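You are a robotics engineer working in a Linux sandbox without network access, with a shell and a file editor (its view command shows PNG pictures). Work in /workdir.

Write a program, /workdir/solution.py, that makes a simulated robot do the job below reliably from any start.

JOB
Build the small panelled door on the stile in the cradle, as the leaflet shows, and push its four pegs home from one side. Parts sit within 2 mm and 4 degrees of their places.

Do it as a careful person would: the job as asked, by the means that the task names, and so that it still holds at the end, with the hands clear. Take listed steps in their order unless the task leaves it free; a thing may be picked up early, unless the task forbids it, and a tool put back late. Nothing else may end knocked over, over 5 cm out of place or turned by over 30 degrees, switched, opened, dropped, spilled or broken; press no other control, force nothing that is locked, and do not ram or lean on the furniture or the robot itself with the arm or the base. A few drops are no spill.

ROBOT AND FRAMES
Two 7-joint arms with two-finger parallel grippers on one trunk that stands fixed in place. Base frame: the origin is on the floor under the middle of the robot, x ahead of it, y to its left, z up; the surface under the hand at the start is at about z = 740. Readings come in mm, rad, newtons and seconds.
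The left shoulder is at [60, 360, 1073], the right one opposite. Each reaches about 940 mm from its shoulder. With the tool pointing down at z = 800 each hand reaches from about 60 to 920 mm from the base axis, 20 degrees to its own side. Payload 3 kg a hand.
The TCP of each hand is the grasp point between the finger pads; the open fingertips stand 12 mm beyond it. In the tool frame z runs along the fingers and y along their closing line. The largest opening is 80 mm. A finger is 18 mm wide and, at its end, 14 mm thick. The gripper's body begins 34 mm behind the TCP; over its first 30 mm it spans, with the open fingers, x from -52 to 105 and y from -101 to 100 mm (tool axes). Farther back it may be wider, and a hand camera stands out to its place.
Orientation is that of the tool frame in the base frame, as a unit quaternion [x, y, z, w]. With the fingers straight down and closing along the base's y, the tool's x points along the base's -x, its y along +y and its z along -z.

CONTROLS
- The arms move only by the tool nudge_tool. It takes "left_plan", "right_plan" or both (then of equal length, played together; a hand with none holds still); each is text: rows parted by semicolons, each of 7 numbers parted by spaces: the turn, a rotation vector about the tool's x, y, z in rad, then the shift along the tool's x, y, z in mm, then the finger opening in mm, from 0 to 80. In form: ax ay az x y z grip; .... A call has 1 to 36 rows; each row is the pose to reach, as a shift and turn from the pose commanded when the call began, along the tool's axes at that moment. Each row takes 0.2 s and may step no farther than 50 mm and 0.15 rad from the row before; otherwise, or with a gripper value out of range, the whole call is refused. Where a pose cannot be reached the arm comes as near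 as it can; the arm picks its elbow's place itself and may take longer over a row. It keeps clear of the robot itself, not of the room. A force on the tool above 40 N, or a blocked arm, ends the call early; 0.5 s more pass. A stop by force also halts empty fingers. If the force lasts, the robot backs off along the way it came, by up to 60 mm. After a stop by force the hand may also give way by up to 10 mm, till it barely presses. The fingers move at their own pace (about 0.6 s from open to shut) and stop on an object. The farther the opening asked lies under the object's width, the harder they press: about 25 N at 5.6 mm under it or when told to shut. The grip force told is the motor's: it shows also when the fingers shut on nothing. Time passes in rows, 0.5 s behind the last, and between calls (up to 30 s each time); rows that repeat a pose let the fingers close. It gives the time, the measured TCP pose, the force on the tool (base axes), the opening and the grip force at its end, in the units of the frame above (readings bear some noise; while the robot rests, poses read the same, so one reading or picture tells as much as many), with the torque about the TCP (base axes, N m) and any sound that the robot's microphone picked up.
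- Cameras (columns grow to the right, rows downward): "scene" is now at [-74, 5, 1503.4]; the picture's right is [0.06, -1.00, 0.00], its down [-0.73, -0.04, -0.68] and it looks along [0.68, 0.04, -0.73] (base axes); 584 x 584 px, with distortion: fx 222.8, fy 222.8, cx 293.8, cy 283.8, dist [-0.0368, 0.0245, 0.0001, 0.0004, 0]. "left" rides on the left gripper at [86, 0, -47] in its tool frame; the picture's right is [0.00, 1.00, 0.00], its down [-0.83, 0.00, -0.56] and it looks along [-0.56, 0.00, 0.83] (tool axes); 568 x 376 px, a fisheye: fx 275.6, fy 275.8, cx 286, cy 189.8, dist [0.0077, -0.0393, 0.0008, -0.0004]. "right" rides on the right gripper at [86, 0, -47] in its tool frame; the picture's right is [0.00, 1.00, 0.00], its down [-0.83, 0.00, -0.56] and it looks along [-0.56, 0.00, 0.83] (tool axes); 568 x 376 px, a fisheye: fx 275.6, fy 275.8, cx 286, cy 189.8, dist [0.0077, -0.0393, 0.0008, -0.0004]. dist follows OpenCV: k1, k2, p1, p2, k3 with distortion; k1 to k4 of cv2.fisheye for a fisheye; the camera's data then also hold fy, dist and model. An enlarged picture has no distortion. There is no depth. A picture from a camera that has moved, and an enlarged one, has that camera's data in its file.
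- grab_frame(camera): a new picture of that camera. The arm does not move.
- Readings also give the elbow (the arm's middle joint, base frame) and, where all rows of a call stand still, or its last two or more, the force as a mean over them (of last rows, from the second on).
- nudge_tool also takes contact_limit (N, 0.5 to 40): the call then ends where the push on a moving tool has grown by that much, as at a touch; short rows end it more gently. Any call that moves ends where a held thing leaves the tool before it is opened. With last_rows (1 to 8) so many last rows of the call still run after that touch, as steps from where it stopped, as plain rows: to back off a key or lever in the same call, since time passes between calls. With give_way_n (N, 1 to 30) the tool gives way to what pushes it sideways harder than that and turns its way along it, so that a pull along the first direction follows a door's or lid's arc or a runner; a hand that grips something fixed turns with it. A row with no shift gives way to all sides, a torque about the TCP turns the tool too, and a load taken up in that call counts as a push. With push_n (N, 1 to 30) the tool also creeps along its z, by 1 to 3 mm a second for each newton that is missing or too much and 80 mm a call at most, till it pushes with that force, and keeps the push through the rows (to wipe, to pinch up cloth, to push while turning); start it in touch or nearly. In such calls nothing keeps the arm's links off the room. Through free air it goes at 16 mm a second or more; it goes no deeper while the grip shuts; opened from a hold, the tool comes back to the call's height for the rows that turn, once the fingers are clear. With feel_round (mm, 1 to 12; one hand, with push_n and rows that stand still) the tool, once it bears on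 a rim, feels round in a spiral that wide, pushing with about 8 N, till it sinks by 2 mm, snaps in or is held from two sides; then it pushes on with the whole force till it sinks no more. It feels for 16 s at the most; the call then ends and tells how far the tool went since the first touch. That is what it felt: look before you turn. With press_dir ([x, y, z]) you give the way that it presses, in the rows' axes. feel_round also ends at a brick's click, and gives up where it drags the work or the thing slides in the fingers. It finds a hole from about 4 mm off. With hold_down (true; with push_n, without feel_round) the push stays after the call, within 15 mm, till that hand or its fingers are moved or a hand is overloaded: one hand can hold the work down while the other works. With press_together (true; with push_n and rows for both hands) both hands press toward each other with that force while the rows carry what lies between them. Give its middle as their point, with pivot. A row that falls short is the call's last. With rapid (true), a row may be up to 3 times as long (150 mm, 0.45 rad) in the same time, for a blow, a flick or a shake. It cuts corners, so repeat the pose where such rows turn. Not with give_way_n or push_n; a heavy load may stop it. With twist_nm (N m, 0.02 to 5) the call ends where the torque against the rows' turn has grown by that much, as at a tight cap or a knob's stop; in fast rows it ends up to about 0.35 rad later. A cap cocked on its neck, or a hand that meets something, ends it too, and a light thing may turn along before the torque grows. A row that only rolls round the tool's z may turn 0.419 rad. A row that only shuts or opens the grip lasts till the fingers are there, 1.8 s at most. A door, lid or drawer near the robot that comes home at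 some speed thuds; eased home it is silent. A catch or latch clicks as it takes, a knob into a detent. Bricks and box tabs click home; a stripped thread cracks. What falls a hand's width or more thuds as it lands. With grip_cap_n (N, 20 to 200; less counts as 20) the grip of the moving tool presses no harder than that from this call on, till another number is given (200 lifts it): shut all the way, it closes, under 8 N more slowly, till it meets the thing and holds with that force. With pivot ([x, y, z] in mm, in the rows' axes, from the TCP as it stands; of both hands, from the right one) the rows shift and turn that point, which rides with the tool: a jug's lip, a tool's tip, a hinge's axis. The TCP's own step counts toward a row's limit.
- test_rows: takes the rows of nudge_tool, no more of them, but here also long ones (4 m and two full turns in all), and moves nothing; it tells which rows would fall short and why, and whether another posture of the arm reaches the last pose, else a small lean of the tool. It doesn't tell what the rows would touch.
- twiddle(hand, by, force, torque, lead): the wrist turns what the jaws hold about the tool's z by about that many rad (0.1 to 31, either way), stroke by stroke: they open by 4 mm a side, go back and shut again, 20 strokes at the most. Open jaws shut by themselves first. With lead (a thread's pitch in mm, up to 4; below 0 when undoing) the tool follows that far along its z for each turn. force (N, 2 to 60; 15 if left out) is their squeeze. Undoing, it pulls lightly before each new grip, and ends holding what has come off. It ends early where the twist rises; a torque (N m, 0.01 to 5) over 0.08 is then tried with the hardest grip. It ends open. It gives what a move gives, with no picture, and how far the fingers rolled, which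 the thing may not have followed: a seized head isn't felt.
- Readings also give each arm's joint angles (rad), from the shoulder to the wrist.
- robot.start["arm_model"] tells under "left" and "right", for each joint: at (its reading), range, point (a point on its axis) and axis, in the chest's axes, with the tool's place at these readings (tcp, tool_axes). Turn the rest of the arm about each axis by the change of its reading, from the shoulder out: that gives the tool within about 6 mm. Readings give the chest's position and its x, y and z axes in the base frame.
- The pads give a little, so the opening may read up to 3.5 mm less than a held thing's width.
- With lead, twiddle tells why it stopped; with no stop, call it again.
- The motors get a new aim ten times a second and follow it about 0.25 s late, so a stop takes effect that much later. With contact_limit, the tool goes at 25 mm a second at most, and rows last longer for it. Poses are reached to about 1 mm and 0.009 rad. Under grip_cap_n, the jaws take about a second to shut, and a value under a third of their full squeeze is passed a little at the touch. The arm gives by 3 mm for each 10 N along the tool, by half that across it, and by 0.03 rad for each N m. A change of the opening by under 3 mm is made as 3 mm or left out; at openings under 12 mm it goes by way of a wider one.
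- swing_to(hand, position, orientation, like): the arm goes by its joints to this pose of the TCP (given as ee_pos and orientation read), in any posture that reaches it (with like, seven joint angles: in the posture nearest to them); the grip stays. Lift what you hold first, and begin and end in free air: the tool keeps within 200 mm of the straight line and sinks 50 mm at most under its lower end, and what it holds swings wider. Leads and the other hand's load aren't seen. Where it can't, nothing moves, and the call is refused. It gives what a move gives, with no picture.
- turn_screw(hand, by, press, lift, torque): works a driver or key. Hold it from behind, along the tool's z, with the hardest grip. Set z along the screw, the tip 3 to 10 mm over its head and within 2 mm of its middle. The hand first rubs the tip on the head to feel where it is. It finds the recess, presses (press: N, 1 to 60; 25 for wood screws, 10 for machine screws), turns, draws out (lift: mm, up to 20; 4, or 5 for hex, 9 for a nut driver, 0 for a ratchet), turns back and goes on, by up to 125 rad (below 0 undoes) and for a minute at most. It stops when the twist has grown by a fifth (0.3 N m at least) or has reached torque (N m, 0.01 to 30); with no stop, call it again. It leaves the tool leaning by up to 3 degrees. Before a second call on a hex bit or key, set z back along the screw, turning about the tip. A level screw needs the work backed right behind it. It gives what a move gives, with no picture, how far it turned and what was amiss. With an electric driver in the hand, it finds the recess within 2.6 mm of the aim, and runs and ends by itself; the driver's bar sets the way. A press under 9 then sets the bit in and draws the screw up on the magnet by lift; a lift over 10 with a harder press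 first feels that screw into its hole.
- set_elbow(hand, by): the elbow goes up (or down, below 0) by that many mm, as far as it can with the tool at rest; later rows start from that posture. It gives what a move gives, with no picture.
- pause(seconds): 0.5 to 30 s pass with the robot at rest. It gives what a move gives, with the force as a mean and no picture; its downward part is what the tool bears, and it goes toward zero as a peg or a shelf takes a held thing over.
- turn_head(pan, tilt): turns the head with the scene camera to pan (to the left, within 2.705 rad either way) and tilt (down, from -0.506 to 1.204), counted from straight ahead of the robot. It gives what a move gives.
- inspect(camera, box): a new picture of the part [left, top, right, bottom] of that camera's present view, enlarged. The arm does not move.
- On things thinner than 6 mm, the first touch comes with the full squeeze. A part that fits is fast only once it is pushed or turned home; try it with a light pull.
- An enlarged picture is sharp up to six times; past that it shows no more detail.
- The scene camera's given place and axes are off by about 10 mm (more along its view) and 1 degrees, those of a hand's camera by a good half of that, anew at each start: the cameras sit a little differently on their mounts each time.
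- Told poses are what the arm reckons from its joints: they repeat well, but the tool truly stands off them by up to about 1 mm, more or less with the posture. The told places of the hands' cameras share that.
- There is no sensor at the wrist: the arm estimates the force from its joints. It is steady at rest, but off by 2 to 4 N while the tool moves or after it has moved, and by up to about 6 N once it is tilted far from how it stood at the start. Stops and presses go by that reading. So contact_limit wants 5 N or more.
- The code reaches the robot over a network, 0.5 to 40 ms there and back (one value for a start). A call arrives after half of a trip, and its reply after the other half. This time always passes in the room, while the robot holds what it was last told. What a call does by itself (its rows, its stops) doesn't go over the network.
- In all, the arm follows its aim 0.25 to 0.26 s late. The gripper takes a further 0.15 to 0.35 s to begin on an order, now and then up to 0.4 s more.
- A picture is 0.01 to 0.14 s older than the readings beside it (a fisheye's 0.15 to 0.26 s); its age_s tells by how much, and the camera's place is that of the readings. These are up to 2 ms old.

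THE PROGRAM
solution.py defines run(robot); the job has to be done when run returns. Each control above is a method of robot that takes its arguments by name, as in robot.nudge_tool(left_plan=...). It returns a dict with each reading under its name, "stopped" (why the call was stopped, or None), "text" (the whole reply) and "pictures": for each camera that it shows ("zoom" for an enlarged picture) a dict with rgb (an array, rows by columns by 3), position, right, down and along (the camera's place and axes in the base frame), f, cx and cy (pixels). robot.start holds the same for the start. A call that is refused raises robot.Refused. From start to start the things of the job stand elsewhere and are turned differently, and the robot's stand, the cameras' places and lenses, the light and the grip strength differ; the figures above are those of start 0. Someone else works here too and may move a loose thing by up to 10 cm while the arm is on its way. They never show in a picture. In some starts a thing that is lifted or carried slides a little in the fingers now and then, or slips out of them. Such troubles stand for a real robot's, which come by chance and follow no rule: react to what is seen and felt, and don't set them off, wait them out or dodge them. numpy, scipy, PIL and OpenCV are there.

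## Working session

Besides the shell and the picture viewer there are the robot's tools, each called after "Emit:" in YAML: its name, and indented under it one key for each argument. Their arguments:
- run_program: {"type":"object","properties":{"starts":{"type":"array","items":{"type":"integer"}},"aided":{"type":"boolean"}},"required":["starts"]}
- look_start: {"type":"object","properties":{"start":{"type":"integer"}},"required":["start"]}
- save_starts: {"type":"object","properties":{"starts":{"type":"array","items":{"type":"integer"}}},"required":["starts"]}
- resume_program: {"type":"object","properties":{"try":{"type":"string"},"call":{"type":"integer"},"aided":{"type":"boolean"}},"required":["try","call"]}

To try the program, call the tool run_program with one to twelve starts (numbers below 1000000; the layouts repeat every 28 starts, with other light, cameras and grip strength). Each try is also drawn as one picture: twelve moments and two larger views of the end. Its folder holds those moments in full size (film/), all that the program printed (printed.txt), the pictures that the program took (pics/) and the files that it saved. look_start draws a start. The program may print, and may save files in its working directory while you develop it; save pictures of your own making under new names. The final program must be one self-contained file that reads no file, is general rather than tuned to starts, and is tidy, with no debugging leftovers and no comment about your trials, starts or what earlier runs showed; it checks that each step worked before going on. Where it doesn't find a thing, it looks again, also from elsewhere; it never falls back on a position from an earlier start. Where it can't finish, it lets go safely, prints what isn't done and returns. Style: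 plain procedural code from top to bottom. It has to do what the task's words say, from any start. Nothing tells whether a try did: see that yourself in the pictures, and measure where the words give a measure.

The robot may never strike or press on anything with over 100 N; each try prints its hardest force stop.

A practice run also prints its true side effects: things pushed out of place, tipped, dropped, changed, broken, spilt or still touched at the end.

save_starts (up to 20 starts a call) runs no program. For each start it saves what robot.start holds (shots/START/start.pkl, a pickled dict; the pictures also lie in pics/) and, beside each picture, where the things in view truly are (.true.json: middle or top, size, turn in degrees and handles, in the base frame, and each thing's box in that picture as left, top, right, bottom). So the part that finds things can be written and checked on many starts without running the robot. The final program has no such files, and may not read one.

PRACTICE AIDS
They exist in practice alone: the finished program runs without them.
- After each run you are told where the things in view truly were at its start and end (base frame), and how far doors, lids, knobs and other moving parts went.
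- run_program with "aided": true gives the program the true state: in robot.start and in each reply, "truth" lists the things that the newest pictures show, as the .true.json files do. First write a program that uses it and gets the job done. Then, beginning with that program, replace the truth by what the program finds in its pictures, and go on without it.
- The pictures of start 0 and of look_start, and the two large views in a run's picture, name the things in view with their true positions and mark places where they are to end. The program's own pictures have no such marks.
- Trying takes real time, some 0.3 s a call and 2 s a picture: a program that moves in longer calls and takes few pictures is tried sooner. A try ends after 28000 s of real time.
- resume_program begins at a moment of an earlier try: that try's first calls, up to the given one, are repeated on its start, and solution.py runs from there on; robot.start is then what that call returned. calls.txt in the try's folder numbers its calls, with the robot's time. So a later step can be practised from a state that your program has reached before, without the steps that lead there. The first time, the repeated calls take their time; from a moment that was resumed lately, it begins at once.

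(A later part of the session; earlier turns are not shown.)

```bash
cd /workdir && cat src/10_geometry.py src/20_shapes.py src/25_door.py
```

```text
"""Builds the panelled door: middle rail, end rails, panels, top stile, pegs.

Every part is found by fitting its edges to pictures from the hand cameras. It is picked up,
passed from hand to hand where reach or grip demand it, lined up over its joint by sight, pushed
home and measured again. Lengths are in mm; poses are 4 x 4 matrices in the base frame.
"""
import itertools

import cv2
import numpy as np
from scipy.spatial.transform import Rotation

HANDS = ('left', 'right')
OTHER = {'left': 'right', 'right': 'left'}
SIDE = {'left': 1, 'right': -1}
X, Y, Z = np.eye(3)
inv = np.linalg.inv
norm = np.linalg.norm
dice = np.random.default_rng(0)

things = {}     # name -> kind, pose, and while it is carried the hand and the pose in that hand
arms = {}       # hand -> kinematics, last readings, commanded pose and opening, camera correction


class Setback(Exception):
    """A step did not work; the caller looks again and tries anew."""


# ---------------------------------------------------------------- poses

def frame(R=np.eye(3), p=(0, 0, 0)):
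    T = np.zeros(np.broadcast_shapes(np.shape(R)[:-2], np.shape(p)[:-1]) + (4, 4))
    T[..., :3, :3], T[..., :3, 3], T[..., 3, 3] = R, p, 1
    return T


def turn(axis, angle):
    K = np.cross(np.eye(3), axis)
    a = np.asarray(angle)[..., None, None]
    return np.eye(3) + np.sin(a) * K + (1 - np.cos(a)) * (K @ K)


def shift(x=0, y=0, z=0):
    return frame(p=(x, y, z))


def spin(axis, degrees):
    return frame(turn(axis, np.radians(degrees)))


def twist(v):
    """The pose of a shift v[:3] and a rotation vector v[3:]."""
    v = np.asarray(v, float)
    return frame(Rotation.from_rotvec(v[..., 3:]).as_matrix(), v[..., :3])


def untwist(T):
    return np.r_[T[:3, 3], Rotation.from_matrix(T[:3, :3]).as_rotvec()]


def apart(A, B):
    """Distance and angle in degrees between two poses."""
    d = untwist(inv(A) @ B)
    return norm(d[:3]), np.degrees(norm(d[3:]))


def flip(R):
    return np.swapaxes(R, -1, -2)


def rotate(R, v):
    return (R @ np.asarray(v)[..., None])[..., 0]


def carry(T, points):
    return np.asarray(points, float) @ flip(T[..., :3, :3]) + (T[..., None, :3, 3] if T.ndim > 2 else T[:3, 3])


def unit(v):
    return v / (norm(v, axis=-1, keepdims=True) + 1e-12)


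def grid(*axes):
    return np.array(list(itertools.product(*axes)), float)


# ---------------------------------------------------------------- shapes of the parts and the jig

def block(x, y, z, narrow=None):
    """Corners of a block; narrow = (axis, insets) draws in its second face along that axis."""
    corners = grid(x, y, z).reshape(2, 2, 2, 3)
    if narrow:
        face = np.moveaxis(corners, narrow[0], 0)[1]
        face -= np.sign(face - face.mean((0, 1))) * narrow[1]
    return corners


def ring(centre, radius, count=12):
    """A circle round the x axis, as segments."""
    a = np.arange(count + 1) * 2 * np.pi / count
    p = np.array(centre) + radius / np.cos(np.pi / count) * np.c_[0 * a, np.cos(a), np.sin(a)]
    return list(zip(p, p[1:]))


def sample_lines(lines, step):
    points, ways = [np.zeros((0, 3))], [np.zeros((0, 3))]
    for a, b in np.array(lines, float):
        n = max(1, int(norm(b - a) / step))
        points.append(a + (b - a) * (np.arange(n)[:, None] + .5) / n)
        ways.append(np.tile(unit(b - a), (n, 1)))
    return np.concatenate(points), np.concatenate(ways)


def block_edges(blocks):
    return [e for c in blocks for axis in range(3) for e in np.moveaxis(c, axis, 2).reshape(4, 2, 3)]


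def as_boxes(blocks):
    """Middles and half sizes."""
    return np.array([[c.mean((0, 1, 2)), np.ptp(c.reshape(8, 3), axis=0) / 2] for c in blocks])


def make_shape(blocks, bulk, step, lines=(), own_edges=True):
    """blocks hide what is behind them and give the edges to look for; bulk is what can collide."""
    planes = []
    for c in blocks:
        for face in itertools.chain(*(np.moveaxis(c, axis, 0) for axis in range(3))):
            n = unit(np.cross(face[1, 1] - face[0, 0], face[1, 0] - face[0, 1]))
            n *= np.sign(n @ (face.mean((0, 1)) - c.mean((0, 1, 2))))
            planes.append(np.r_[n, n @ face[0, 0]])
    planes = np.array(planes)
    points, ways = sample_lines(block_edges(blocks) if own_edges else [], step)
    u = unit(np.cross(ways, [.31, .53, .79]))
    filled = np.zeros(len(points))
    for a in np.arange(72) * np.pi / 36:
        near = points + .1 * (u * np.cos(a) + np.cross(ways, u) * np.sin(a))
        outside = (near @ planes[:, :3].T - planes[:, 3]).reshape(len(near), len(blocks), 6).max(2)
        filled += (outside.min(1) < 1e-6) / 72
    crease = (abs(filled - .5) > .025) & (filled < .97)
    more_points, more_ways = sample_lines(lines, step)
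    points = np.r_[points[crease], more_points]
    return dict(planes=planes.astype(np.float32), points=points, ways=np.r_[ways[crease], more_ways],
                normals=np.zeros_like(points), boxes=as_boxes(bulk), skin=sample_lines(block_edges(bulk), 6)[0],
                corners=np.reshape(bulk, (-1, 3)), radius=norm(blocks, axis=-1).max())


def rail_shape(middle):
    """x through the faces, z along the rail; an end rail has its groove towards +y."""
    blocks = [block((-3.5, 3.5), (-13 if middle else -20, 13), (-52, 52))]
    holes = []
    for k in (-1, 1):
        blocks += [block((3.5 * k, 11 * k), (-20, 20), (-52, 52)), block((-3.9, 3.9), (-13, 13), (52 * k, 77.8 * k)),
                   block((-3.9, 3.9), (-13, 13), (77.8 * k, 81 * k), (2, (2.1, 2.1, 0)))]
        if not middle:
            holes += ring((-3.9, 0, 67 * k), 4.35) + ring((3.9, 0, 67 * k), 4.35)
    bulk = [block((-11, 11), (-20, 20), (-52, 52)), block((-4, 4), (-13, 13), (-81, 81))]
    return make_shape(blocks, bulk, 2.2, holes)


def stile_shape():
    """x through the faces, y along the stile, groove and mortises towards +z."""
    cuts = (-150, -139.4, -112.8, -13.3, 13.3, 112.8, 139.4, 150)
    blocks = [block((-11, 11), y, (-20, 20)) for y in (cuts[:2], cuts[-2:])]
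    for i in range(1, 6):
        half, floor = (4.25, -10) if i % 2 else (3.45, 13)
        blocks += [block(x, cuts[i:i + 2], (-20, 20)) for x in ((-11, -half), (half, 11))]
        blocks.append(block((-half, half), cuts[i:i + 2], (-20, floor)))
    holes = [line for centre in grid((-11, 11), (-126.1, 126.1), [5.1]) for line in ring(centre, 4.35)]
    return make_shape(blocks, [block((-11, 11), (-150, 150), (-20, 20))], 3, holes)


def panel_shape():
    blocks = [block((-3, 3), (-48.9, 48.9), (-55.4, 55.4))]
    for k in (-1, 1):
        blocks += [block((3 * k, 7 * k), (-39.7, 39.7), (-49.2, 49.2), (0, (0, 11.2, 11.2))),
                   block((-3, 3), (-48.9, 48.9), (55.4 * k, 58.5 * k), (2, (1.8, 1.8, 0)))]
    bulk = [block((-3, 3), (-49, 49), (-58, 58)), block((-7, 7), (-30, 30), (-40, 40))]
    return make_shape(blocks, bulk, 3)


def peg_shape():
    """x towards the tip, from the shoulder under the head. Its sides show as outlines only."""
    blocks = [carry(spin(X, a), block(x, (-.9 * r, .9 * r), (-.37 * r, .37 * r)))
              for x, r in (((-13.4, 0), 6.5), ((0, 19.5), 3.9)) for a in (0, 45, 90, 135)]
    rims = ring((-14, 0, 0), 5.6, 20) + ring((0, 0, 0), 6.5, 20) + ring((21, 0, 0), 2.6, 12)
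    bulk = [block((-14, 0), (-5.5, 5.5), (-5.5, 5.5)), block((0, 21), (-3.5, 3.5), (-3.5, 3.5))]
    shape = make_shape(blocks, bulk, 3, rims, own_edges=False)
    side, ways = sample_lines([((-13, 6.5, 0), (0, 6.5, 0)), ((0, 3.9, 0), (18, 3.9, 0))], 1)
    for T in spin(X, np.arange(0, 360, 12)):
        for key, rows in (('points', carry(T, side)), ('ways', ways), ('normals', np.tile(T[:3, 1], (len(side), 1)))):
            shape[key] = np.r_[shape[key], rows]
    return shape


def jig_shape():
    """The board with cradle, socket block, peg block and panel racks; z = 0 on the bench."""
    bulk = [block((-170, 170), (-430, 430), (0, 12)), block((-69.8, -44), (-375, -215), (12, 64))]
    for k in (-1, 1):
        bulk += [block((11.4 * k, 27 * k), (-95, 95), (12, 63)), block((-14, 14), (150.6 * k, 164 * k), (12, 52))]
        bulk += [block((x - 14, x + 14), (41 * k - 290, 58 * k - 290), (12, 52)) for x in (30, 105)]
    sockets = [block(x, (200, 400), (12, 44)) for x in ((-78, -64.5), (-55.5, -42))]
    sockets += [block((-64.5, -55.5), y, (12, 44)) for y in ((200, 216.3), (243.7, 286.3), (313.7, 356.3), (383.7, 400))]
    room = [block((-78, -42), (200, 400), (12, 44)), block((-12, 12), (-150, 150), (12, 36)),
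            block((-600, 500), (-900, 900), (-80, 0)), block((-200, 400), (-1200, -640), (0, 330)),
            block((-150, 400), (620, 1000), (0, 130))]
    room += [block((195 + .6 * z, 500), (0, 460), (z, z + 45)) for z in range(0, 270, 45)]
    return make_shape(bulk + sockets, bulk + room, 5)


SHAPES = {'middle rail': rail_shape(True), 'end rail': rail_shape(False), 'stile': stile_shape(),
          'panel': panel_shape(), 'peg': peg_shape(), 'jig': jig_shape()}
HALF_TURNS = [np.eye(4), spin(Y, 180), spin(Z, 180), spin(X, 180)]
SYMMETRIES = {'middle rail': HALF_TURNS, 'end rail': HALF_TURNS[:2], 'stile': HALF_TURNS[::2],
              'panel': HALF_TURNS, 'peg': list(spin(X, np.arange(0, 360, 15)))}


def tool_of(hand):
    """Where the tool truly stands: the pose told, put right by what its camera last saw."""
    return arms[hand]['pose'] @ arms[hand]['error']


def pose_of(name):
    thing = things[name]
    return tool_of(thing['hand']) @ thing['grip'] if thing.get('hand') else thing['pose']


def set_pose(name, T):
    thing = things[name]
    thing.update(dict(grip=inv(tool_of(thing['hand'])) @ T) if thing.get('hand') else dict(pose=T))


def shape_of(name):
    return SHAPES[things[name]['kind']]


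def held_by(hand):
    return next((name for name, thing in things.items() if thing.get('hand') == hand), None)


def carried():
    return next((name for name, thing in things.items() if thing.get('hand')), None)


def standing():
    """The things that are in no hand, and whose place is known."""
    return [name for name, thing in things.items() if not thing.get('hand') and not thing.get('lost')]


def loose(kind=None):
    """The parts that are still to be fitted."""
    return [name for name, thing in things.items()
            if name not in ('jig', 'stile') and not thing.get('joint') and kind in (None, thing['kind'])]


def fitted():
    """The name of the part in each joint that is filled."""
    return {thing['joint']: name for name, thing in things.items() if thing.get('joint')}


# ---------------------------------------------------------------- the door

UPSIDE_DOWN = spin(Y, 180)
# joint -> kind of part, the stile it is measured from, its seat there, the way in and how deep it goes
JOINTS = {'middle rail': ('middle rail', 'stile', shift(z=72), -Z, 29),
          'left end rail': ('end rail', 'stile', shift(0, 126.1, 72) @ spin(Z, 180), -Z, 29),
          'right end rail': ('end rail', 'stile', shift(0, -126.1, 72), -Z, 29),
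          'left panel': ('panel', 'stile', shift(0, 63, 71.5), -Z, 140),
          'right panel': ('panel', 'stile', shift(0, -63, 71.5), -Z, 140),
          'top stile': ('stile', 'stile', shift(z=144) @ UPSIDE_DOWN, -Z, 29),
          'lower left peg': ('peg', 'stile', shift(-11, 126.1, 5.1), X, 21),
          'lower right peg': ('peg', 'stile', shift(-11, -126.1, 5.1), X, 21),
          'upper left peg': ('peg', 'top stile', UPSIDE_DOWN @ shift(-11, 126.1, -5.1), X, 21),
          'upper right peg': ('peg', 'top stile', UPSIDE_DOWN @ shift(-11, -126.1, -5.1), X, 21)}


def seat_of(joint):
    return pose_of(JOINTS[joint][1]) @ JOINTS[joint][2]


def way_into(joint):
    return pose_of('stile')[:3, :3] @ JOINTS[joint][3]


def goal_for(joint, short=0):
    """Where a part has to go, or a little short of it. Panels and the top stile follow the lean of the rails."""
    kind, depth, way, T = JOINTS[joint][0], JOINTS[joint][4], way_into(joint), seat_of(joint)
    if kind in ('panel', 'stile'):
        leans = [carry(pose_of(name), 75 * Z) - carry(seat_of(rail), 75 * Z) for rail, name in fitted().items()
                 if 'rail' in rail and (kind == 'stile' or apart(seat_of(rail), T)[0] < 100)]
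        T = frame(p=np.mean(leans, 0) * [1, 1, 0]) @ T
    return dict(joint=joint, pose=frame(p=-way * short) @ T, way=way, depth=depth - short, short=short, cost=short / 12 + .5 * (short > 0))


def misfit(name, joint):
    """How far a part still has to go into its joint, how far it is off sideways, and by how many degrees."""
    T, seat, way = pose_of(name), seat_of(joint), way_into(joint)
    offset = seat[:3, 3] - T[:3, 3]
    if things[name]['kind'] == 'peg':
        return offset @ way, norm(np.cross(offset, way)), np.degrees(np.arccos(min(1, T[:3, 0] @ way)))
    return offset @ way, norm(np.cross(offset, way)), apart(T, seat)[1]
```

```bash
cd /workdir && cat src/30_arm.py src/40_motion.py
```

```text
# ---------------------------------------------------------------- the arms: kinematics and clearance

def balls(radius, *axes):
    centres = grid(*axes)
    return np.c_[centres, np.full(len(centres), radius)]


PALM = np.r_[balls(19, [0], np.linspace(-84, 84, 9), (-54, -75, -96)), balls(7, (-7, 7), np.linspace(-90, 90, 15), [-41]),
             balls(28, [0], (-40, 0, 40), [-82]), balls(7, (-46, -36), (-10, 0, 10), (-52, -62, -72, -81)),
             balls(22, [90], [0], [-66]), balls(11, [42], [0], [-89]), balls(11, [62], [0], [-80]),
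             balls(26, [0], (-70, 70), [-135]), balls(49, [0], [0], (-145, -195, -245))]
FINGER = np.r_[balls(3.5, (-5.5, 0, 5.5), (3.5, 11), (-3, 3, 8.5)), balls(6, (-4.5, 4.5), [14], [-11]),
               balls(6, (-4.5, 4.5), [18.5], (-19, -28))]
CAMERA = frame(np.array([[0, -.828, -.5607], [1, 0, 0], [0, -.5607, .828]]), (86, 0, -47))
DOWN = spin(Y, 180)


def hand_balls(opening):
    finger = FINGER + [0, opening / 2, 0, 0]
    return np.r_[PALM, finger, finger * [1, -1, 1, 1]]


def put_balls(T, spheres):
    centres = carry(T, spheres[:, :3])
    return np.concatenate([centres, np.broadcast_to(spheres[:, 3:], centres.shape[:-1] + (1,))], -1)


def set_up_arms(start):
    chest = frame(np.array(start['chest axes']).T, start['chest position'])
    for hand in HANDS:
        model = start['arm_model'][hand]
        tool = frame(Rotation.from_matrix(np.array(model['tool_axes']).T).as_matrix(), model['tcp'])
        arms[hand] = dict(at=np.array(model['at']), range=np.array(model['range']), tool=chest @ tool,
                          points=carry(chest, model['point']), axes=unit(rotate(chest[:3, :3], model['axis'])),
                          opening=80, lens=np.eye(4), error=np.eye(4))
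    note(start)
    for arm in arms.values():
        arm['aim'] = arm['pose']


def note(reply):
    for hand, arm in arms.items():
        arm['pose'] = frame(Rotation.from_quat(reply[hand + '_orientation']).as_matrix(), reply[hand + '_ee_pos'])
        arm['joints'] = np.array(reply[hand + '_joint angles'])
        arm['gap'] = reply[hand + '_finger_gap']
        arm['force'] = np.array(reply[hand + '_contact_force'])
    return reply


def forward(hand, joints):
    """Tool poses for rows of joint angles, and balls that cover the links."""
    arm = arms[hand]
    T, points, axes = np.eye(4), [], []
    for i, (point, axis) in enumerate(zip(arm['points'], arm['axes'])):
        R = turn(axis, joints[..., i] - arm['at'][i])
        T = T @ frame(R, point - R @ point)
        points.append(T[..., :3, :3] @ point + T[..., :3, 3])
        axes.append(T[..., :3, :3] @ axis)
    shoulder, elbow, wrist, plate = points[0], points[3], points[4], -SIDE[hand] * axes[5]
    root = elbow + (wrist - elbow) * .3
    root = wrist + axes[4] * ((root - wrist) * axes[4]).sum(-1, keepdims=True)
    links = [((shoulder + points[2]) / 2, 75), (elbow, 85), (root, 65), ((root + wrist) / 2, 55), (wrist, 66),
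             (wrist + 75 * plate, 52), ((root + wrist) / 2 + 60 * plate, 48)]
    return T @ arm['tool'], np.stack([np.concatenate([c, 0 * c[..., :1] + r], -1) for c, r in links], -2)


def angle_about(axis, a, b):
    return np.arctan2(np.cross(a, b) @ axis, (a * b).sum(-1) - (a @ axis) * (b @ axis))


def meet(axis_a, a, axis_b, b, branch):
    """The turns about two square axes that bring the vectors a and b together."""
    u, v = a @ axis_a, b @ axis_b
    w = branch * np.sqrt((b * b).sum(-1) - u * u - v * v)
    c = u[:, None] * axis_a + v[:, None] * axis_b + w[:, None] * np.cross(axis_a, axis_b)
    return angle_about(axis_a, a, c), angle_about(axis_b, b, c)


@np.errstate(invalid='ignore')
def postures(hand, T):
    """The joint angles that reach T, solved in closed form for each setting of the last joint."""
    arm = arms[hand]
    axes, points, limits = arm['axes'], arm['points'], arm['range']
    t7 = np.linspace(*limits[6], 140) - arm['at'][6]
    G, R7 = T @ inv(arm['tool']), turn(axes[6], -t7)
    reach = points[0] - carry(G, R7 @ (points[4] - points[6]) + points[6])
    u, v = points[4] - points[3], points[0] - points[3]
    bend = angle_about(axes[3], u, v)
    t4 = bend - np.sign(bend) * np.arccos((u @ u + v @ v - (reach ** 2).sum(1)) / (2 * norm(u) * norm(v)))
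    near = np.isfinite(t4)
    t7, t4, reach, R6 = t7[near], t4[near], reach[near], G[:3, :3] @ R7[near]
    R4, found = turn(axes[3], t4), []
    for branch in (-1, 1) if near.any() else ():
        t5, t6 = meet(axes[4], flip(R4) @ v - u, axes[5], rotate(flip(R6), reach), branch)
        R3 = R6 @ flip(R4 @ turn(axes[4], -t5) @ turn(axes[5], t6))
        for over in (-1, 1):
            t1, t2 = meet(axes[0], R3 @ axes[2], axes[1], axes[2] + 0 * reach, over)
            t3 = angle_about(axes[2], axes[1], flip(turn(axes[0], -t1) @ turn(axes[1], t2)) @ R3 @ axes[1])
            found.append(np.c_[-t1, t2, t3, t4, -t5, t6, t7] + arm['at'])
    middle = limits.mean(1)
    q = (np.concatenate(found + [np.zeros((0, 7))]) - middle + np.pi) % (2 * np.pi) - np.pi + middle
    return q[((q > limits[:, 0] + .12) & (q < limits[:, 1] - .12)).all(1) & (q[:, 3] > .66) & (abs(q[:, 0]) < 1.9)]


def nearest_posture(hand, T, like=None):
    """The joint angles for T that are most like the given or the present ones, in a list that is empty out of reach."""
    options = postures(hand, T)
    return list(options[np.argsort(norm(options - (arms[hand]['joints'] if like is None else like), axis=1))[:1]])


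def strain(hand, q):
    """Grows near the joints' limits, with a stretched arm and with the elbow swung aside."""
    limits = arms[hand]['range']
    tight = np.maximum(0, .45 - np.minimum(q - limits[:, 0], limits[:, 1] - q))
    return 12 * (tight ** 2).sum(-1) + 8 * np.maximum(0, 1 - q[..., 3]) ** 2 + .12 * (q[..., 0] ** 2 + q[..., 2] ** 2)


def obstacles(skip=()):
    """The boxes of everything but the named things: inverse poses and half sizes."""
    names = [name for name in things if name not in skip]
    if not names:
        return shift(z=-660)[None], np.array([[2000, 2000, 100.]])
    return (np.concatenate([inv(pose_of(name) @ frame(p=shape_of(name)['boxes'][:, 0])) for name in names]),
            np.concatenate([shape_of(name)['boxes'][:, 1] for name in names]))


def box_gap(spheres, boxes):
    """The least gap between each set of balls and the boxes; below 0 they overlap."""
    to_box, half = (np.float32(a) for a in boxes)
    sets = np.float32(spheres).reshape((-1,) + spheres.shape[-2:])
    gaps = []
    for s in np.array_split(sets, 1 + sets.size * len(half) // 400000):
        out = [abs(s[..., :3] @ to_box[:, k, :3].T + to_box[:, k, 3]) - half[:, k] for k in range(3)]
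        gap = np.sqrt(sum(np.maximum(d, 0) ** 2 for d in out)) + np.minimum(np.maximum(np.maximum(*out[:2]), out[2]), 0)
        gaps.append((gap.min(2) - s[..., 3]).min(1))
    return np.concatenate(gaps).reshape(spheres.shape[:-2])


def ball_gap(a, b):
    square = (a[..., :3] ** 2).sum(-1)[..., None] + (b[:, :3] ** 2).sum(1) - 2 * a[..., :3] @ b[:, :3].T
    return (np.sqrt(np.maximum(square, 0)) - a[..., 3:] - b[:, 3]).min((-1, -2))


def arm_balls(hand, q=None, load=False):
    """Balls that cover an arm and its hand, and with load also what it carries."""
    arm, name = arms[hand], held_by(hand)
    T, links = forward(hand, arm['joints'] if q is None else q)
    spheres = hand_balls(arm['gap'])
    if load and name:
        skin = carry(things[name]['grip'], shape_of(name)['skin'][::2])
        spheres = np.r_[spheres, np.c_[skin, np.zeros(len(skin))]]
    return np.concatenate([links, put_balls(arm['pose'] if q is None else T, spheres)], -2)


def best_posture(hand, poses, boxes, clear_of=None):
    """The easiest posture at the first pose from which the arm can follow the others: cost and angles."""
    first = postures(hand, poses[0])
    cost, last = strain(hand, first), first
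    for T in poses[1:]:
        options = postures(hand, T) if len(first) else []
        if not len(options):
            return np.inf, None
        step = abs(last[:, None] - options).max(2)
        last = options[step.argmin(1)]
        cost = np.maximum(cost, strain(hand, last)) + np.where(step.min(1) > .55, np.inf, 0)
    if not len(first):
        return np.inf, None
    links = np.concatenate([forward(hand, first)[1], forward(hand, last)[1]], 1)
    cost = cost + np.where(box_gap(links, boxes) < 10, np.inf, 0)
    if clear_of is not None:
        cost = cost + np.where(ball_gap(links, clear_of) < 25, np.inf, 0)
    return cost.min(), first[cost.argmin()]


# ---------------------------------------------------------------- moving

def glide(robot, hand, target, step=30, **limits):
    """Moves the tool in a straight line; tells whether it went all the way."""
    arm = arms[hand]
    way = untwist(inv(arm['aim']) @ target)
    count = int(min(36, max(1, np.ceil(norm(way[:3]) / step), np.ceil(norm(way[3:]) / .1))))
    rows = ';'.join(' '.join('%.5f' % v for v in (*way[3:] * k, *way[:3] * k, arm['opening']))
                    for k in np.arange(1, count + 1) / count)
    reply = note(robot.nudge_tool(**{hand + '_plan': rows}, **limits))
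    stopped, arm['hindered'] = reply['stopped'], 'meet the other arm' in reply['text']
    if stopped and "row's line" in stopped:
        gone = (inv(arm['aim']) @ arm['pose'])[:3, 3] @ unit(way[:3]) / max(norm(way[:3]), .1)
        arm['aim'] = arm['aim'] @ twist(way * gone)
    elif stopped or apart(arm['pose'], target)[0] > 4 + norm(arm['force']):
        arm['aim'] = arm['pose']
    else:
        arm['aim'] = target
    return arm['aim'] is target


def push(robot, hand, way, distance, force):
    """Moves slowly along the way until the force is met; tells whether it went the whole distance."""
    legs = int(np.ceil(distance / 50))
    return all(glide(robot, hand, frame(p=way * distance / legs) @ arms[hand]['aim'], 1.5, contact_limit=force)
               for _ in range(legs))


def set_jaws(robot, hand, opening):
    """Opens or shuts the jaws and waits till they stand still."""
    arm = arms[hand]
    arm['opening'] = min(opening, 80)
    for _ in range(4):
        before = arm['gap']
        note(robot.nudge_tool(**{hand + '_plan': ';'.join(['0 0 0 0 0 0 %.1f' % arm['opening']] * 3)}))
        if min(abs(arm['gap'] - before), abs(arm['gap'] - arm['opening'])) < 1:
            break


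def route(hand, goal):
    """Postures through which the joints can go straight to the goal without touching anything."""
    start, limits = arms[hand]['joints'], arms[hand]['range']
    boxes = obstacles([held_by(hand), held_by(OTHER[hand])])
    other = arm_balls(OTHER[hand], load=True)

    def room(q):
        spheres = arm_balls(hand, q, load=True)
        return np.minimum(box_gap(spheres, boxes), ball_gap(spheres[:, ::2], other[::2]) - 10)

    ends = np.array([start, goal])
    at_ends = room(ends)

    def free(a, b):
        q = np.linspace(a, b, int(abs(b - a).max() / .05) + 3)
        needed = np.minimum(30, at_ends - 2 + 60 * abs(q[:, None] - ends).max(2)).min(1)
        return all((room(q[k::4]) > needed[k::4]).all() for k in (2, 0, 1, 3) if len(q) > k)

    if free(start, goal):
        return [goal]
    vias = []
    for q in (start, goal):
        for back, up in ((60, 0), (0, 60), (0, 140), (120, 60), (180, 150)):
            vias += nearest_posture(hand, shift(-back / 2, 0, up) @ forward(hand, q)[0] @ shift(z=-back / 2), q)
    mixed = start + (goal - start) * dice.uniform(0, 1, (240, 1)) + dice.normal(0, 1, (240, 7)) * dice.uniform(.1, .6, (240, 1))
    mixed = np.clip(mixed, limits[:, 0] + .25, limits[:, 1] - .25)
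    mixed = mixed[(mixed[:, 3] > .9) & (mixed[:, 3] < 2.6) & (forward(hand, mixed)[0][:, 0, 3] > 330)]
    nodes = np.array([start, goal] + vias + list(mixed[room(mixed) > 40][:60]))
    length = norm(nodes[:, None] - nodes, axis=2) + .3
    length[0, 1], tested = np.inf, set()
    for _ in range(150):
        cost, before = length[0].copy(), np.zeros(len(nodes), int)
        for _ in range(4):
            through = cost[:, None] + length
            before = np.where(through.min(0) < cost, through.argmin(0), before)
            cost = np.minimum(cost, through.min(0))
        if not np.isfinite(cost[1]):
            break
        path = [1]
        while path[0]:
            path.insert(0, before[path[0]])
        legs = [leg for leg in zip(path, path[1:]) if leg not in tested]
        for i, j in legs:
            if not free(nodes[i], nodes[j]):
                length[i, j] = length[j, i] = np.inf
                break
            tested.add((i, j))
        else:
            return list(nodes[path[1:]])
    raise Setback('no free way for the %s arm' % hand)


def swing(robot, hand, q, halvings=2):
    """One swing to the given joint angles; where that is refused, two of half the length."""
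    arm, T = arms[hand], forward(hand, q)[0]
    try:
        reply = note(robot.swing_to(hand=hand, position=T[:3, 3].tolist(), like=q.tolist(),
                                    orientation=Rotation.from_matrix(T[:3, :3]).as_quat().tolist()))
    except robot.Refused as refusal:
        if not halvings:
            raise Setback('the %s arm would not swing: %s' % (hand, refusal))
        swing(robot, hand, (arm['joints'] + q) / 2, halvings - 1)
        return swing(robot, hand, q, halvings - 1)
    if reply['stopped'] or apart(arm['pose'], T)[0] > 5:
        arm['aim'] = arm['pose']
        raise Setback('the %s arm stopped on its way: %s' % (hand, reply['stopped']))
    arm['aim'] = T


def travel(robot, hand, goal):
    """Takes the arm through free air to the given joint angles, in short swings."""
    arm, stride = arms[hand], .55 if held_by(hand) else .8
    arm['error'] = np.eye(4)
    for via in route(hand, goal):
        count = int(np.ceil(max(abs((via - arm['joints']) * [1, 1, 1, 1, 1, 1, .4]).max() / stride, .01)))
        for q in np.linspace(arm['joints'], via, count + 1)[1:]:
            swing(robot, hand, q)


def resting_posture(hand):
    """The arm on its own side, above and before the jig."""
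    if 'rest' not in arms[hand]:
        options = postures(hand, shift(470, 380 * SIDE[hand], 1090) @ DOWN)
        arms[hand]['rest'] = options[strain(hand, options).argmin()]
    return arms[hand]['rest']


def rest(robot, hand):
    if abs(arms[hand]['joints'] - resting_posture(hand)).max() > .15:
        travel(robot, hand, resting_posture(hand))
```

```bash
cd /workdir && cat src/50_seeing.py src/60_planning.py
```

```text
# ---------------------------------------------------------------- fitting the shapes to pictures

def make_view(hand, shots):
    """What a hand camera saw from one place. slack takes up the error of the told pose."""
    axes = Rotation.from_matrix(np.array([shots[0][key] for key in ('right', 'down', 'along')]).T).as_matrix()
    pictures = [dict(tone=2 * np.sqrt(cv2.GaussianBlur(np.float32(shot['rgb']), (0, 0), .8) + 10), f=shot['f'],
                     centre=np.array([shot['cx'], shot['cy']])) for shot in shots]
    for picture in pictures:
        picture['grain'] = max(.4, 2.5 * np.median(norm(picture['tone'][::4, 2::4] - picture['tone'][::4, :-2:4], axis=2)))
    return dict(hand=hand, pictures=pictures, told=frame(axes, shots[0]['position']), slack=np.zeros(6),
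                robot=np.concatenate([arm_balls(h) for h in HANDS]))


def camera_of(view):
    return view['told'] @ arms[view['hand']]['lens'] @ twist(view['slack'])


def pixels(picture, Q):
    """Where points in the camera's frame fall in a picture, and whether they are on it."""
    uv = Q[..., :2] / np.maximum(Q[..., 2:], 1) * picture['f'] + picture['centre']
    return uv, (Q[..., 2] > 20) & (uv.min(-1) > 3) & (uv.max(-1) < len(picture['tone']) - 4)


def covered(shape, points, eye):
    """Which points the shape hides from the eye; all in the shape's frame."""
    planes = shape['planes']
    a = np.float32(points) @ planes[:, :3].T - planes[:, 3] + .08
    b = np.float32(eye) @ planes[:, :3].T - planes[:, 3] + .08
    t = a / (a - b + 1e-9)
    enter = np.where(a > 0, np.where(b > 0, 2, t), 0).reshape(len(a), len(b) // 6, 6).max(2)
    leave = np.where((a <= 0) & (b > 0), t, 1).reshape(len(a), len(b) // 6, 6).min(2)
    return (enter < leave).any(1)


def facing(shape, eye):
    """The shape's edge points that show from the eye, if nothing else is in the way."""
    outline = abs((unit(shape['points'] - eye) * shape['normals']).sum(1)) < .105
    return outline & ~covered(shape, shape['points'], eye)


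def in_sight(points, eye, spheres, poses):
    """Which points neither the balls nor the things at these poses hide from the eye."""
    rays, centres = unit(points - eye), spheres[:, :3] - eye
    along = rays @ centres.T
    behind = ((centres ** 2).sum(1) - along ** 2 < (spheres[:, 3] + .7) ** 2) & (along > spheres[:, 3] + 5)
    clear = ~(behind & (along < norm(points - eye, axis=1)[:, None] + 3)).any(1)
    for name, T in poses.items():
        way = T[:3, 3] - eye
        near = clear & (way @ way - (rays @ way) ** 2 < shape_of(name)['radius'] ** 2)
        clear[near] = ~covered(shape_of(name), carry(inv(T), points[near]), carry(inv(T), eye))
    return clear


def edges_across(picture, uv, normals, reach):
    """The four best edges within reach pixels of each point: their offsets and strengths from 0 to 1."""
    steps, along = np.arange(-reach - 2, reach + 3), normals[:, ::-1] * [-1, 1]
    lines = uv[:, None] + normals[:, None] * steps[:, None]
    strip = sum(cv2.remap(picture['tone'], np.float32(lines + k * along[:, None]), None, cv2.INTER_LINEAR,
                          borderMode=cv2.BORDER_REPLICATE) for k in (-3, -1, 1, 3)) / 4
    slope = norm(strip[:, 2:] - strip[:, :-2], axis=2)
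    a, b, c = slope[:, :-2], slope[:, 1:-1], slope[:, 2:]
    offsets = steps[2:-2] + .5 * (a - c) / np.minimum(a - 2 * b + c, -1e-6)
    strength = ((b >= a) & (b > c)) * b ** 2 / (b ** 2 + picture['grain'] ** 2)
    best = np.argsort(-strength * (1 - .3 * abs(steps[2:-2]) / reach), axis=1)[:, :4]
    return np.take_along_axis(offsets, best, 1), np.take_along_axis(strength, best, 1)


def edge_matches(view, name, reach):
    """For the visible edge points of a thing: the edges found near them, in mm, and how they would move."""
    C, T, shape = camera_of(view), pose_of(name), shape_of(name)
    M = inv(C) @ T
    Q = carry(M, shape['points'])
    shown = np.any([pixels(picture, Q)[1] for picture in view['pictures']], 0)
    if shown.any():
        shown &= facing(shape, inv(M)[:3, 3])
        others = {other: pose_of(other) for other in things if other != name}
        shown[shown] = in_sight(carry(T, shape['points'][shown]), C[:3, 3], view['robot'], others)
    ways = shape['ways'] @ M[:3, :3].T
    across = np.cross(Q, ways)
    shown &= norm(across, axis=1) > .25 * norm(Q, axis=1)
    across /= norm(across[:, :2], axis=1, keepdims=True) + 1e-9
    matches = []
    for picture in sorted(view['pictures'], key=lambda p: -p['f']):
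        uv, on = pixels(picture, Q)
        index = np.flatnonzero(shown & on)
        shown &= ~on
        if len(index):
            pixel = Q[index, 2] / picture['f']
            offsets, strength = edges_across(picture, uv[index], across[index, :2], int(np.clip(reach / np.median(pixel), 4, 60)))
            matches.append(dict(index=index, pixel=pixel, offsets=offsets * pixel[:, None], strength=strength,
                                motion=np.c_[across[index], np.cross(Q[index], across[index])]))
    return {key: np.concatenate([m[key] for m in matches]) for key in matches[0]} if matches else None


def adjoint(T):
    R = T[:3, :3]
    return np.block([[R, np.cross(np.eye(3), T[:3, 3]) @ R], [np.zeros((3, 3)), R]])


def agreement(match, moved, width):
    """How well each edge found suits its point once that has moved so far."""
    width = np.hypot(width, .7 * match['pixel'])[:, None]
    return match['strength'] * np.exp(-.5 * ((match['offsets'] - moved[..., None]) / width) ** 2)


def climb(score, spread, rounds=9, count=240):
    """Random search that narrows in on the best scores."""
    rng = np.random.default_rng(0)
    middle, scatter = np.zeros(len(spread)), np.diag(np.square(spread))
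    for k in range(rounds):
        tries = np.r_[[middle], rng.multivariate_normal(middle, scatter, count)]
        best = tries[np.argsort(-score(tries, .8 ** k))[:count // 12]]
        middle, scatter = best.mean(0), .35 * scatter + .65 * np.cov(best.T)
    return middle


def gather(views, names, reach, frames):
    """All matches of the named things as one table; motion is told for twists of frames[view]."""
    table = []
    for view, F in zip(views, frames):
        for name in names:
            match = edge_matches(view, name, reach)
            if match:
                table.append(dict(match, motion=match['motion'] @ adjoint(inv(camera_of(view)) @ F)))
    return {key: np.concatenate([m[key] for m in table]) for key in table[0]} if table else None


def best_twist(table, spread):
    """The twist, of about the given spread, that lays most points on edges."""
    if not table:
        return np.zeros(6)
    table = {key: np.float32(rows[::1 + len(rows) // 500]) for key, rows in table.items()}
    width = np.median(norm(table['motion'] * spread, axis=1)) / 3

    def score(tries, narrowing):
        fit = agreement(table, np.float32(tries) @ table['motion'].T, np.float32(width * narrowing))
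        return fit.max(2).mean(1) - .002 * ((tries / spread) ** 2).sum(1)
    return climb(score, spread)


def move(names, step):
    """Moves the things together by a twist in the frame of the first."""
    lead = pose_of(names[0])
    for name in names:
        set_pose(name, lead @ twist(step) @ inv(lead) @ pose_of(name))


def spread_of(mm, degrees):
    return np.r_[np.broadcast_to(mm, 3), np.broadcast_to(np.radians(degrees), 3)]


def search(views, names, mm, degrees):
    """Moves the things together to where they suit the pictures best, from up to a few times mm away."""
    table = gather(views, names, 2.5 * np.max(mm) + np.max(degrees), [pose_of(names[0])] * len(views))
    move(names, best_twist(table, spread_of(mm, degrees)))


def adjust(views, groups=(), fixed=None, width=1., spread=(3, 3), slack=(1.2, .22), lenses=None):
    """Least squares on the edges for each group of things and, unless left out, each view's slack and the cameras' mounts."""
    fixed = [name for name in standing() if name not in sum(groups, [])] if fixed is None else fixed
    first_view, first_lens = len(groups), len(groups) + len(views)
    spreads = [spread] * len(groups) + [slack or (1e-3, 1e-4)] * len(views) + [lenses or (1e-3, 1e-4)] * 2
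    stiffness = np.concatenate([spread_of(*s) for s in spreads]) ** -2.
    table = []
    for v, view in enumerate(views):
        for g, names in list(enumerate(groups)) + [(None, fixed)]:
            match = gather([view], names, 3 * width, [camera_of(view)])
            if match:
                motion = np.zeros((len(match['pixel']), len(spreads), 6))
                motion[:, first_view + v] = motion[:, first_lens + HANDS.index(view['hand'])] = -match['motion']
                if g is not None:
                    motion[:, g] = match['motion'] @ adjoint(inv(camera_of(view)) @ pose_of(names[0]))
                table.append(dict(match, motion=motion.reshape(len(motion), -1)))
    if not table:
        return
    table = {key: np.concatenate([m[key] for m in table]) for key in table[0]}
    drawn, step = np.zeros((len(spreads), 6)), np.zeros(len(stiffness))
    drawn[first_view:first_lens] = [view['slack'] * bool(slack) for view in views]
    drawn[first_lens:] = [untwist(arms[hand]['lens']) * bool(lenses) for hand in HANDS]
    for narrowing in (1, 1, .7, .5, .35, .25, .25):
        fit = agreement(table, table['motion'] @ step, width * narrowing)
        offsets = np.take_along_axis(table['offsets'], fit.argmax(1)[:, None], 1)[:, 0]
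        weighted = table['motion'].T * (.15 * fit.max(1) / ((width * narrowing) ** 2 + (.7 * table['pixel']) ** 2))
        step = np.linalg.solve(weighted @ table['motion'] + np.diag(stiffness), weighted @ offsets - stiffness * drawn.ravel())
    steps = step.reshape(-1, 6)
    for names, step in zip(groups, steps):
        move(names, step)
    for view, step in zip(views, steps[first_view:]):
        view['slack'] = view['slack'] + step
    for hand, step in zip(HANDS, steps[first_lens:]):
        arms[hand]['lens'] = arms[hand]['lens'] @ twist(step)


def support(views, name):
    """For each visible edge point of a thing, from 0 to 1: whether the pictures have an edge there."""
    table = gather(views, [name], 1, [np.eye(4)] * len(views))
    return agreement(table, np.zeros(len(table['pixel'])), .25).max(1) if table else np.zeros(0)


def suits(views, name):
    """From 0 to 1, how well the pictures bear out the pose of a thing."""
    votes = support(views, name)
    return votes.sum() / (len(votes) + 10)


# ---------------------------------------------------------------- choosing grips and postures

PLAY = 10           # the jaws open this much wider than the part
STAND_OFF = 70      # the hand looks at a part from this far before it takes it
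HAND_OVER = 4       # what passing a part to the other hand costs against other choices


def face_grips(shape, axis, middle, half, spots, price=0):
    """Tool poses on a part, with widths and costs, that close along an axis on a block with the pads at the spots."""
    axes = np.roll(np.eye(3), 1 - axis, axis=1)
    turns = (frame(axes) @ spin(Y, np.arange(0, 360, 15))[:, None] @ np.array(HALF_TURNS[::2])).reshape(-1, 4, 4)
    tools = (frame(p=spots)[:, None] @ turns @ shift(z=-3)).reshape(-1, 4, 4)
    pads = carry(tools, grid(np.linspace(-8, 8, 5), [0], np.linspace(-5, 11, 5)))
    on_face = (abs(pads - middle) <= half).all(2).mean(1)
    palm = box_gap(put_balls(tools, PALM), (frame(p=-shape['boxes'][:, 0]), shape['boxes'][:, 1]))
    cost = price + 1.5 * (1 - on_face) + (norm(tools[:, :3, 3], axis=1) / 70) ** 2 + np.maximum(0, 8 - palm) / 12
    good = (on_face >= .55) & (palm > 3)
    return dict(tool=tools[good], width=np.full(good.sum(), 2. * half[axis]), cost=cost[good])


def grips_of(kind):
    shape = SHAPES[kind]
    middle, half = shape['boxes'][0]
    if kind == 'peg':
        slanted = [spin(X, roll) @ shift(-14.5) @ spin(Y, 90 + tilt) @ spin(Z, 180) @ shift(z=-3)
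                   for roll, tilt in grid((0, -11, 11, -22, 22), (30, 35, 60))]
        upright = [shift(-12, 0, 8.3) @ DOWN @ S for S in HALF_TURNS[::2]]
        tools = np.array(slanted + upright)
        sets = [dict(tool=tools, width=np.full(len(tools), 13.), cost=1 + abs(tools[:, 2, 1]) + 2 * (tools[:, 2, 2] < -.99))]
    elif kind == 'panel':
        sets = [face_grips(shape, 0, middle, (7, 28.5, 38), grid([0], (-22, -8, 0, 8, 22), (-34, -29, 29, 34)))]
    elif kind == 'stile':
        along = (-70, -25, 0, 25, 70)
        sets = [face_grips(shape, 0, middle, half, grid([0], along, (-8, 8))),
                face_grips(shape, 2, middle, half, grid((-4, 4), along, [0]))]
    else:
        along = (-40, -20, 0, 20, 40)
        sets = [face_grips(shape, 1, middle, half, grid((-6, -2, 2, 6), [0], along)),
                face_grips(shape, 0, middle, half, grid([0], (-10, 0, 10), along))]
        sets += [face_grips(shape, 0, (0, 0, z), (3.9, 13, 14), [(0, 0, z)], 1) for z in (-68, 68)]
    return {key: np.concatenate([grips[key] for grips in sets]) for key in sets[0]}


GRIPS = {kind: grips_of(kind) for kind in SHAPES if kind != 'jig'}


def swept_hand(width):
    """Balls that cover a hand as it comes up to a part of this width, shuts, opens and leaves."""
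    spheres = hand_balls(width + PLAY)
    fingers = spheres[len(PALM):]
    return np.r_[spheres, hand_balls(width)[len(PALM):], fingers - [0, 0, 15, 0], fingers - [0, 0, 30, 0], spheres - [0, 0, 45, 0]]


def crowding(hand, tools, widths, boxes, stroke, margin=2.2):
    """A cost for each tool pose and its straight stroke: infinite out of reach or where the hand would touch something."""
    cost = np.zeros(len(tools))
    shifts = frame(p=np.linspace(0, 1, 2 + int(norm(stroke) / 45))[:, None] * stroke)
    for T in shifts[[0, -1]]:
        local = rotate(flip(tools[:, :3, :3]), arms[hand]['points'][0] - carry(T, tools[:, :3, 3])) + [0, 0, 207]
        cost[(np.hypot(norm(local[:, :2], axis=1) - 88, local[:, 2]) > 716) | (local[:, 2] > 520)] = np.inf
    for width in set(widths):
        for k, T in enumerate(shifts):
            live = np.flatnonzero(np.isfinite(cost) & (widths == width))
            if len(live):
                gap = box_gap(put_balls(T @ tools[live], hand_balls(width) if k else swept_hand(width)), boxes)
                cost[live] = np.maximum(cost[live], np.where(gap < margin, np.inf, np.maximum(0, 8 - gap) / 6))
    return cost


def boxes_near(point, skip):
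    to_box, half = obstacles(skip)
    near = norm(np.maximum(abs(carry(to_box, [point])[:, 0]) - half, 0), axis=1) < 330
    return to_box[near], half[near]


def ways_in(name, goals):
    """The goals, each with every turn of the part that leaves it looking the same."""
    return [dict(goal, pose=goal['pose'] @ S, turn=S) for goal in goals for S in SYMMETRIES[things[name]['kind']]]


def placing_costs(name, hand, grips, goals, margin=2.2):
    """For each goal and grip, how hard it is to put the part there, before the arm's posture is known."""
    return np.array([goal['cost'] + crowding(hand, goal['pose'] @ grips['tool'], grips['width'],
                                             boxes_near(goal['pose'][:3, 3], [name]), -goal['way'] * (goal['depth'] + 35), margin)
                     for goal in goals]).reshape(len(goals), len(grips['width']))


def held_costs(name, goals, margin):
    """The same for the grip in which a part is held now."""
    grip = dict(tool=inv(things[name]['grip'])[None], width=np.array([things[name]['width']]))
    return placing_costs(name, things[name]['hand'], grip, goals, margin)[:, 0]


def plan_placing(name, hand, tool, goals, costs):
    """The cheapest goal for a part held at tool: cost, goal and the posture in which to arrive before it."""
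    best, other = (np.inf, None, None), arm_balls(OTHER[hand], resting_posture(OTHER[hand]))
    for k in np.argsort(costs):
        if costs[k] + .1 < best[0]:
            goal, T = goals[k], goals[k]['pose'] @ tool
            poses = [frame(p=-goal['way'] * back) @ T for back in np.linspace(goal['depth'] + 35, 0, 2 + goal['depth'] // 60)]
            cost, posture = best_posture(hand, poses + [T @ shift(z=-45)], obstacles([name]), other)
            best = min(best, (costs[k] + cost, goal, posture), key=lambda b: b[0])
    return best


def cheapest_grip(name, hand, costs, goals, plan_taking, ceiling=np.inf):
    """Weighs grips by what plan_taking(index) asks for them and by what is still to do with the part afterwards."""
    grips = GRIPS[things[name]['kind']]
    for tool in things[name].get('failed', ()):
        costs = costs + 2 * (abs(grips['tool'] - tool) / [.4, .4, .4, 12] < 1).all((1, 2))
    live = np.flatnonzero(np.isfinite(costs))
    placing = placing_costs(name, hand, {key: rows[live] for key, rows in grips.items()}, goals)
    passing = np.inf if things[name]['kind'] == 'peg' else HAND_OVER
    passing = passing + np.maximum(0, 1 - norm(grips['tool'][live, :3, 3], axis=1) / 40)
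    least = costs[live] + np.minimum(placing.min(0, initial=np.inf), passing)
    best, found = (ceiling, None), 0
    for k in np.argsort(least):
        if least[k] + .3 < best[0] and found < 25:
            onward = min(plan_placing(name, hand, grips['tool'][live[k]], goals, placing[:, k])[0], passing[k])
            if costs[live[k]] + onward < best[0]:
                cost, plan = plan_taking(live[k])
                found += np.isfinite(cost)
                if costs[live[k]] + onward + cost < best[0]:
                    best = costs[live[k]] + onward + cost, dict(plan, hand=hand, width=grips['width'][live[k]],
                                                                tool=grips['tool'][live[k]])
    return best


def way_out(name):
    """How a part leaves its place: pegs along their axis, all else upwards."""
    T = pose_of(name)
    return -35 * T[:3, 0] if things[name]['kind'] == 'peg' and T[2, 3] > BENCH + 35 else 60 * Z


def plan_pick(name, goals, without=()):
    """The cost and plan of the best way to pick a part up. At the edge of its reach the hand takes it askew, and it settles in the jaws."""
    grips, T, stroke = GRIPS[things[name]['kind']], pose_of(name), way_out(name)
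    boxes, best = boxes_near(T[:3, 3], [name, *without]), (np.inf, None)
    for size in (0, 6, 9, 12, 15, 18) if things[name]['kind'] != 'peg' else [0]:
        for hand, skew in itertools.product(HANDS, {size, -size}):
            tools = T @ grips['tool'] @ shift(z=3) @ spin(X, skew) @ shift(z=-3)
            costs = grips['cost'] + size / 6 + crowding(hand, tools, grips['width'] + size / 3, boxes, stroke)
            other = arm_balls(OTHER[hand], resting_posture(OTHER[hand]))

            def plan_taking(k):
                poses = [tools[k] @ shift(z=-STAND_OFF), tools[k], frame(p=stroke) @ tools[k]]
                cost, posture = best_posture(hand, poses, obstacles(), other)
                return cost, dict(posture=posture, skew=skew)
            best = min(best, cheapest_grip(name, hand, costs, goals, plan_taking, best[0]), key=lambda b: b[0])
        if best[0] < size / 6 + 3 + HAND_OVER:
            break
    return best


def plan_hand_over(name, goals):
    """The best grip for the other hand, and postures in which the two hands meet over the bench."""
    thing, grips = things[name], GRIPS[things[name]['kind']]
    giver, taker, held = thing['hand'], OTHER[thing['hand']], inv(thing['grip'])
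    rotations = Rotation.random(3000, random_state=0).as_matrix()
    boxes, giver_hand = obstacles([name]), put_balls(held, swept_hand(thing['width']))
    middle = carry(pose_of('jig'), (-190, 0, 190)) * [1, .3, 1]

    def plan_taking(k):
        tool, best = grips['tool'][k], (np.inf, None)
        gap = ball_gap(put_balls(tool, swept_hand(grips['width'][k])), giver_hand)
        if gap < 10:
            return best
        natural = sum(rotations @ T[:3, 2] @ (.5, -.7 * SIDE[hand], -.5) for hand, T in ((giver, held), (taker, tool)))
        for T in frame(rotations[np.argsort(-natural)[:12]], middle):
            if box_gap(put_balls(T, np.r_[giver_hand, put_balls(tool, swept_hand(40))]), boxes) > 30:
                cost, offer = best_posture(giver, [T @ held, T @ held @ shift(z=-STAND_OFF)], boxes)
                if cost < best[0]:
                    more, posture = best_posture(taker, [T @ tool @ shift(z=-STAND_OFF), T @ tool], boxes, arm_balls(giver, offer))
                    best = min(best, (cost + more, dict(offer=offer, posture=posture, skew=0)), key=lambda b: b[0])
        return best[0] + max(0, 25 - gap) / 15, best[1]
    apart_enough = norm(grips['tool'][:, :3, 3] - held[:3, 3], axis=1) > 30
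    return cheapest_grip(name, taker, np.where(apart_enough, grips['cost'], np.inf), goals, plan_taking)[1]


def plan_press(name, spot, way, stroke):
    """The hand, its posture on the way in and the tool pose in which the shut fingertips touch a spot on a part."""
    side = unit(np.cross(way, (.3, .9, .1)))
    base, best = frame(np.c_[np.cross(side, way), side, way], spot), (np.inf, None)
    changes = grid(np.arange(0, 360, 15), (0, 15, -15, 30, -30, 45, -45))
    tools = base @ spin(Z, changes[:, 0]) @ spin(Y, changes[:, 1]) @ frame(p=np.sign(changes[:, 1:]) * 8 * X - 12 * Z)
    for hand in HANDS:
        costs = abs(changes[:, 1]) / 20 + crowding(hand, frame(p=way * stroke) @ tools, np.full(len(tools), -PLAY / 2),
                                                   boxes_near(spot, [name]), -way * 40)
        for k in np.argsort(costs)[:40]:
            if costs[k] < best[0]:
                poses = [frame(p=way * ahead) @ tools[k] for ahead in (-45, stroke + 8)]
                cost, posture = best_posture(hand, poses, obstacles(), arm_balls(OTHER[hand], resting_posture(OTHER[hand])))
                best = min(best, (costs[k] + cost, dict(hand=hand, posture=posture, tool=tools[k])), key=lambda b: b[0])
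    return best[1]


def viewpoint(hand, points, azimuth, elevation, distance, later=()):
    """A posture from which the hand's camera sees the points, as nearly as can be from the given side.

    later are poses that the other hand will take: it must keep off them all, and see past the first."""
    target, boxes, best = np.mean(points, 0), obstacles([held_by(hand)]), (np.inf, None)
    other = [arm_balls(OTHER[hand], q) for q in [None] + [q for T in later for q in nearest_posture(OTHER[hand], T)]]
    hiding, screens = np.concatenate(other[:2]), {name: pose_of(name) for name in standing() if later}
    keep_off = np.concatenate([arm_balls(OTHER[hand], load=True)] + other[1:])
    changes = grid(np.arange(-60, 61, 15), (0, -12, 12, 24), (0, -30, 30), (8, -6, 20))
    costs = abs(changes - [0, 0, 0, 8]) @ (1 / 40, 1 / 30, 1 / 100, 1 / 50)
    aiming = frame(np.array([[0, 0, 1], [1, 0, 0], [0, 1, 0.]]))
    for cost, (aside, up, roll, dip) in zip(np.sort(costs), changes[np.argsort(costs)]):
        C = frame(p=target) @ spin(Z, azimuth + aside) @ spin(Y, elevation + up) @ aiming @ shift(z=-distance)
        if cost + .1 < best[0]:
            T = C @ spin(X, -dip) @ spin(Z, roll) @ inv(CAMERA)
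            spheres = put_balls(T, hand_balls(80))
            if box_gap(spheres, boxes) > 25 and ball_gap(spheres, keep_off) > 25:
                cost += 4 * (1 - in_sight(points, C[:3, 3], hiding, screens).mean())
                strained, posture = best_posture(hand, [T], boxes, keep_off)
                best = min(best, (cost + strained, posture), key=lambda b: b[0])
    return best[1]
```

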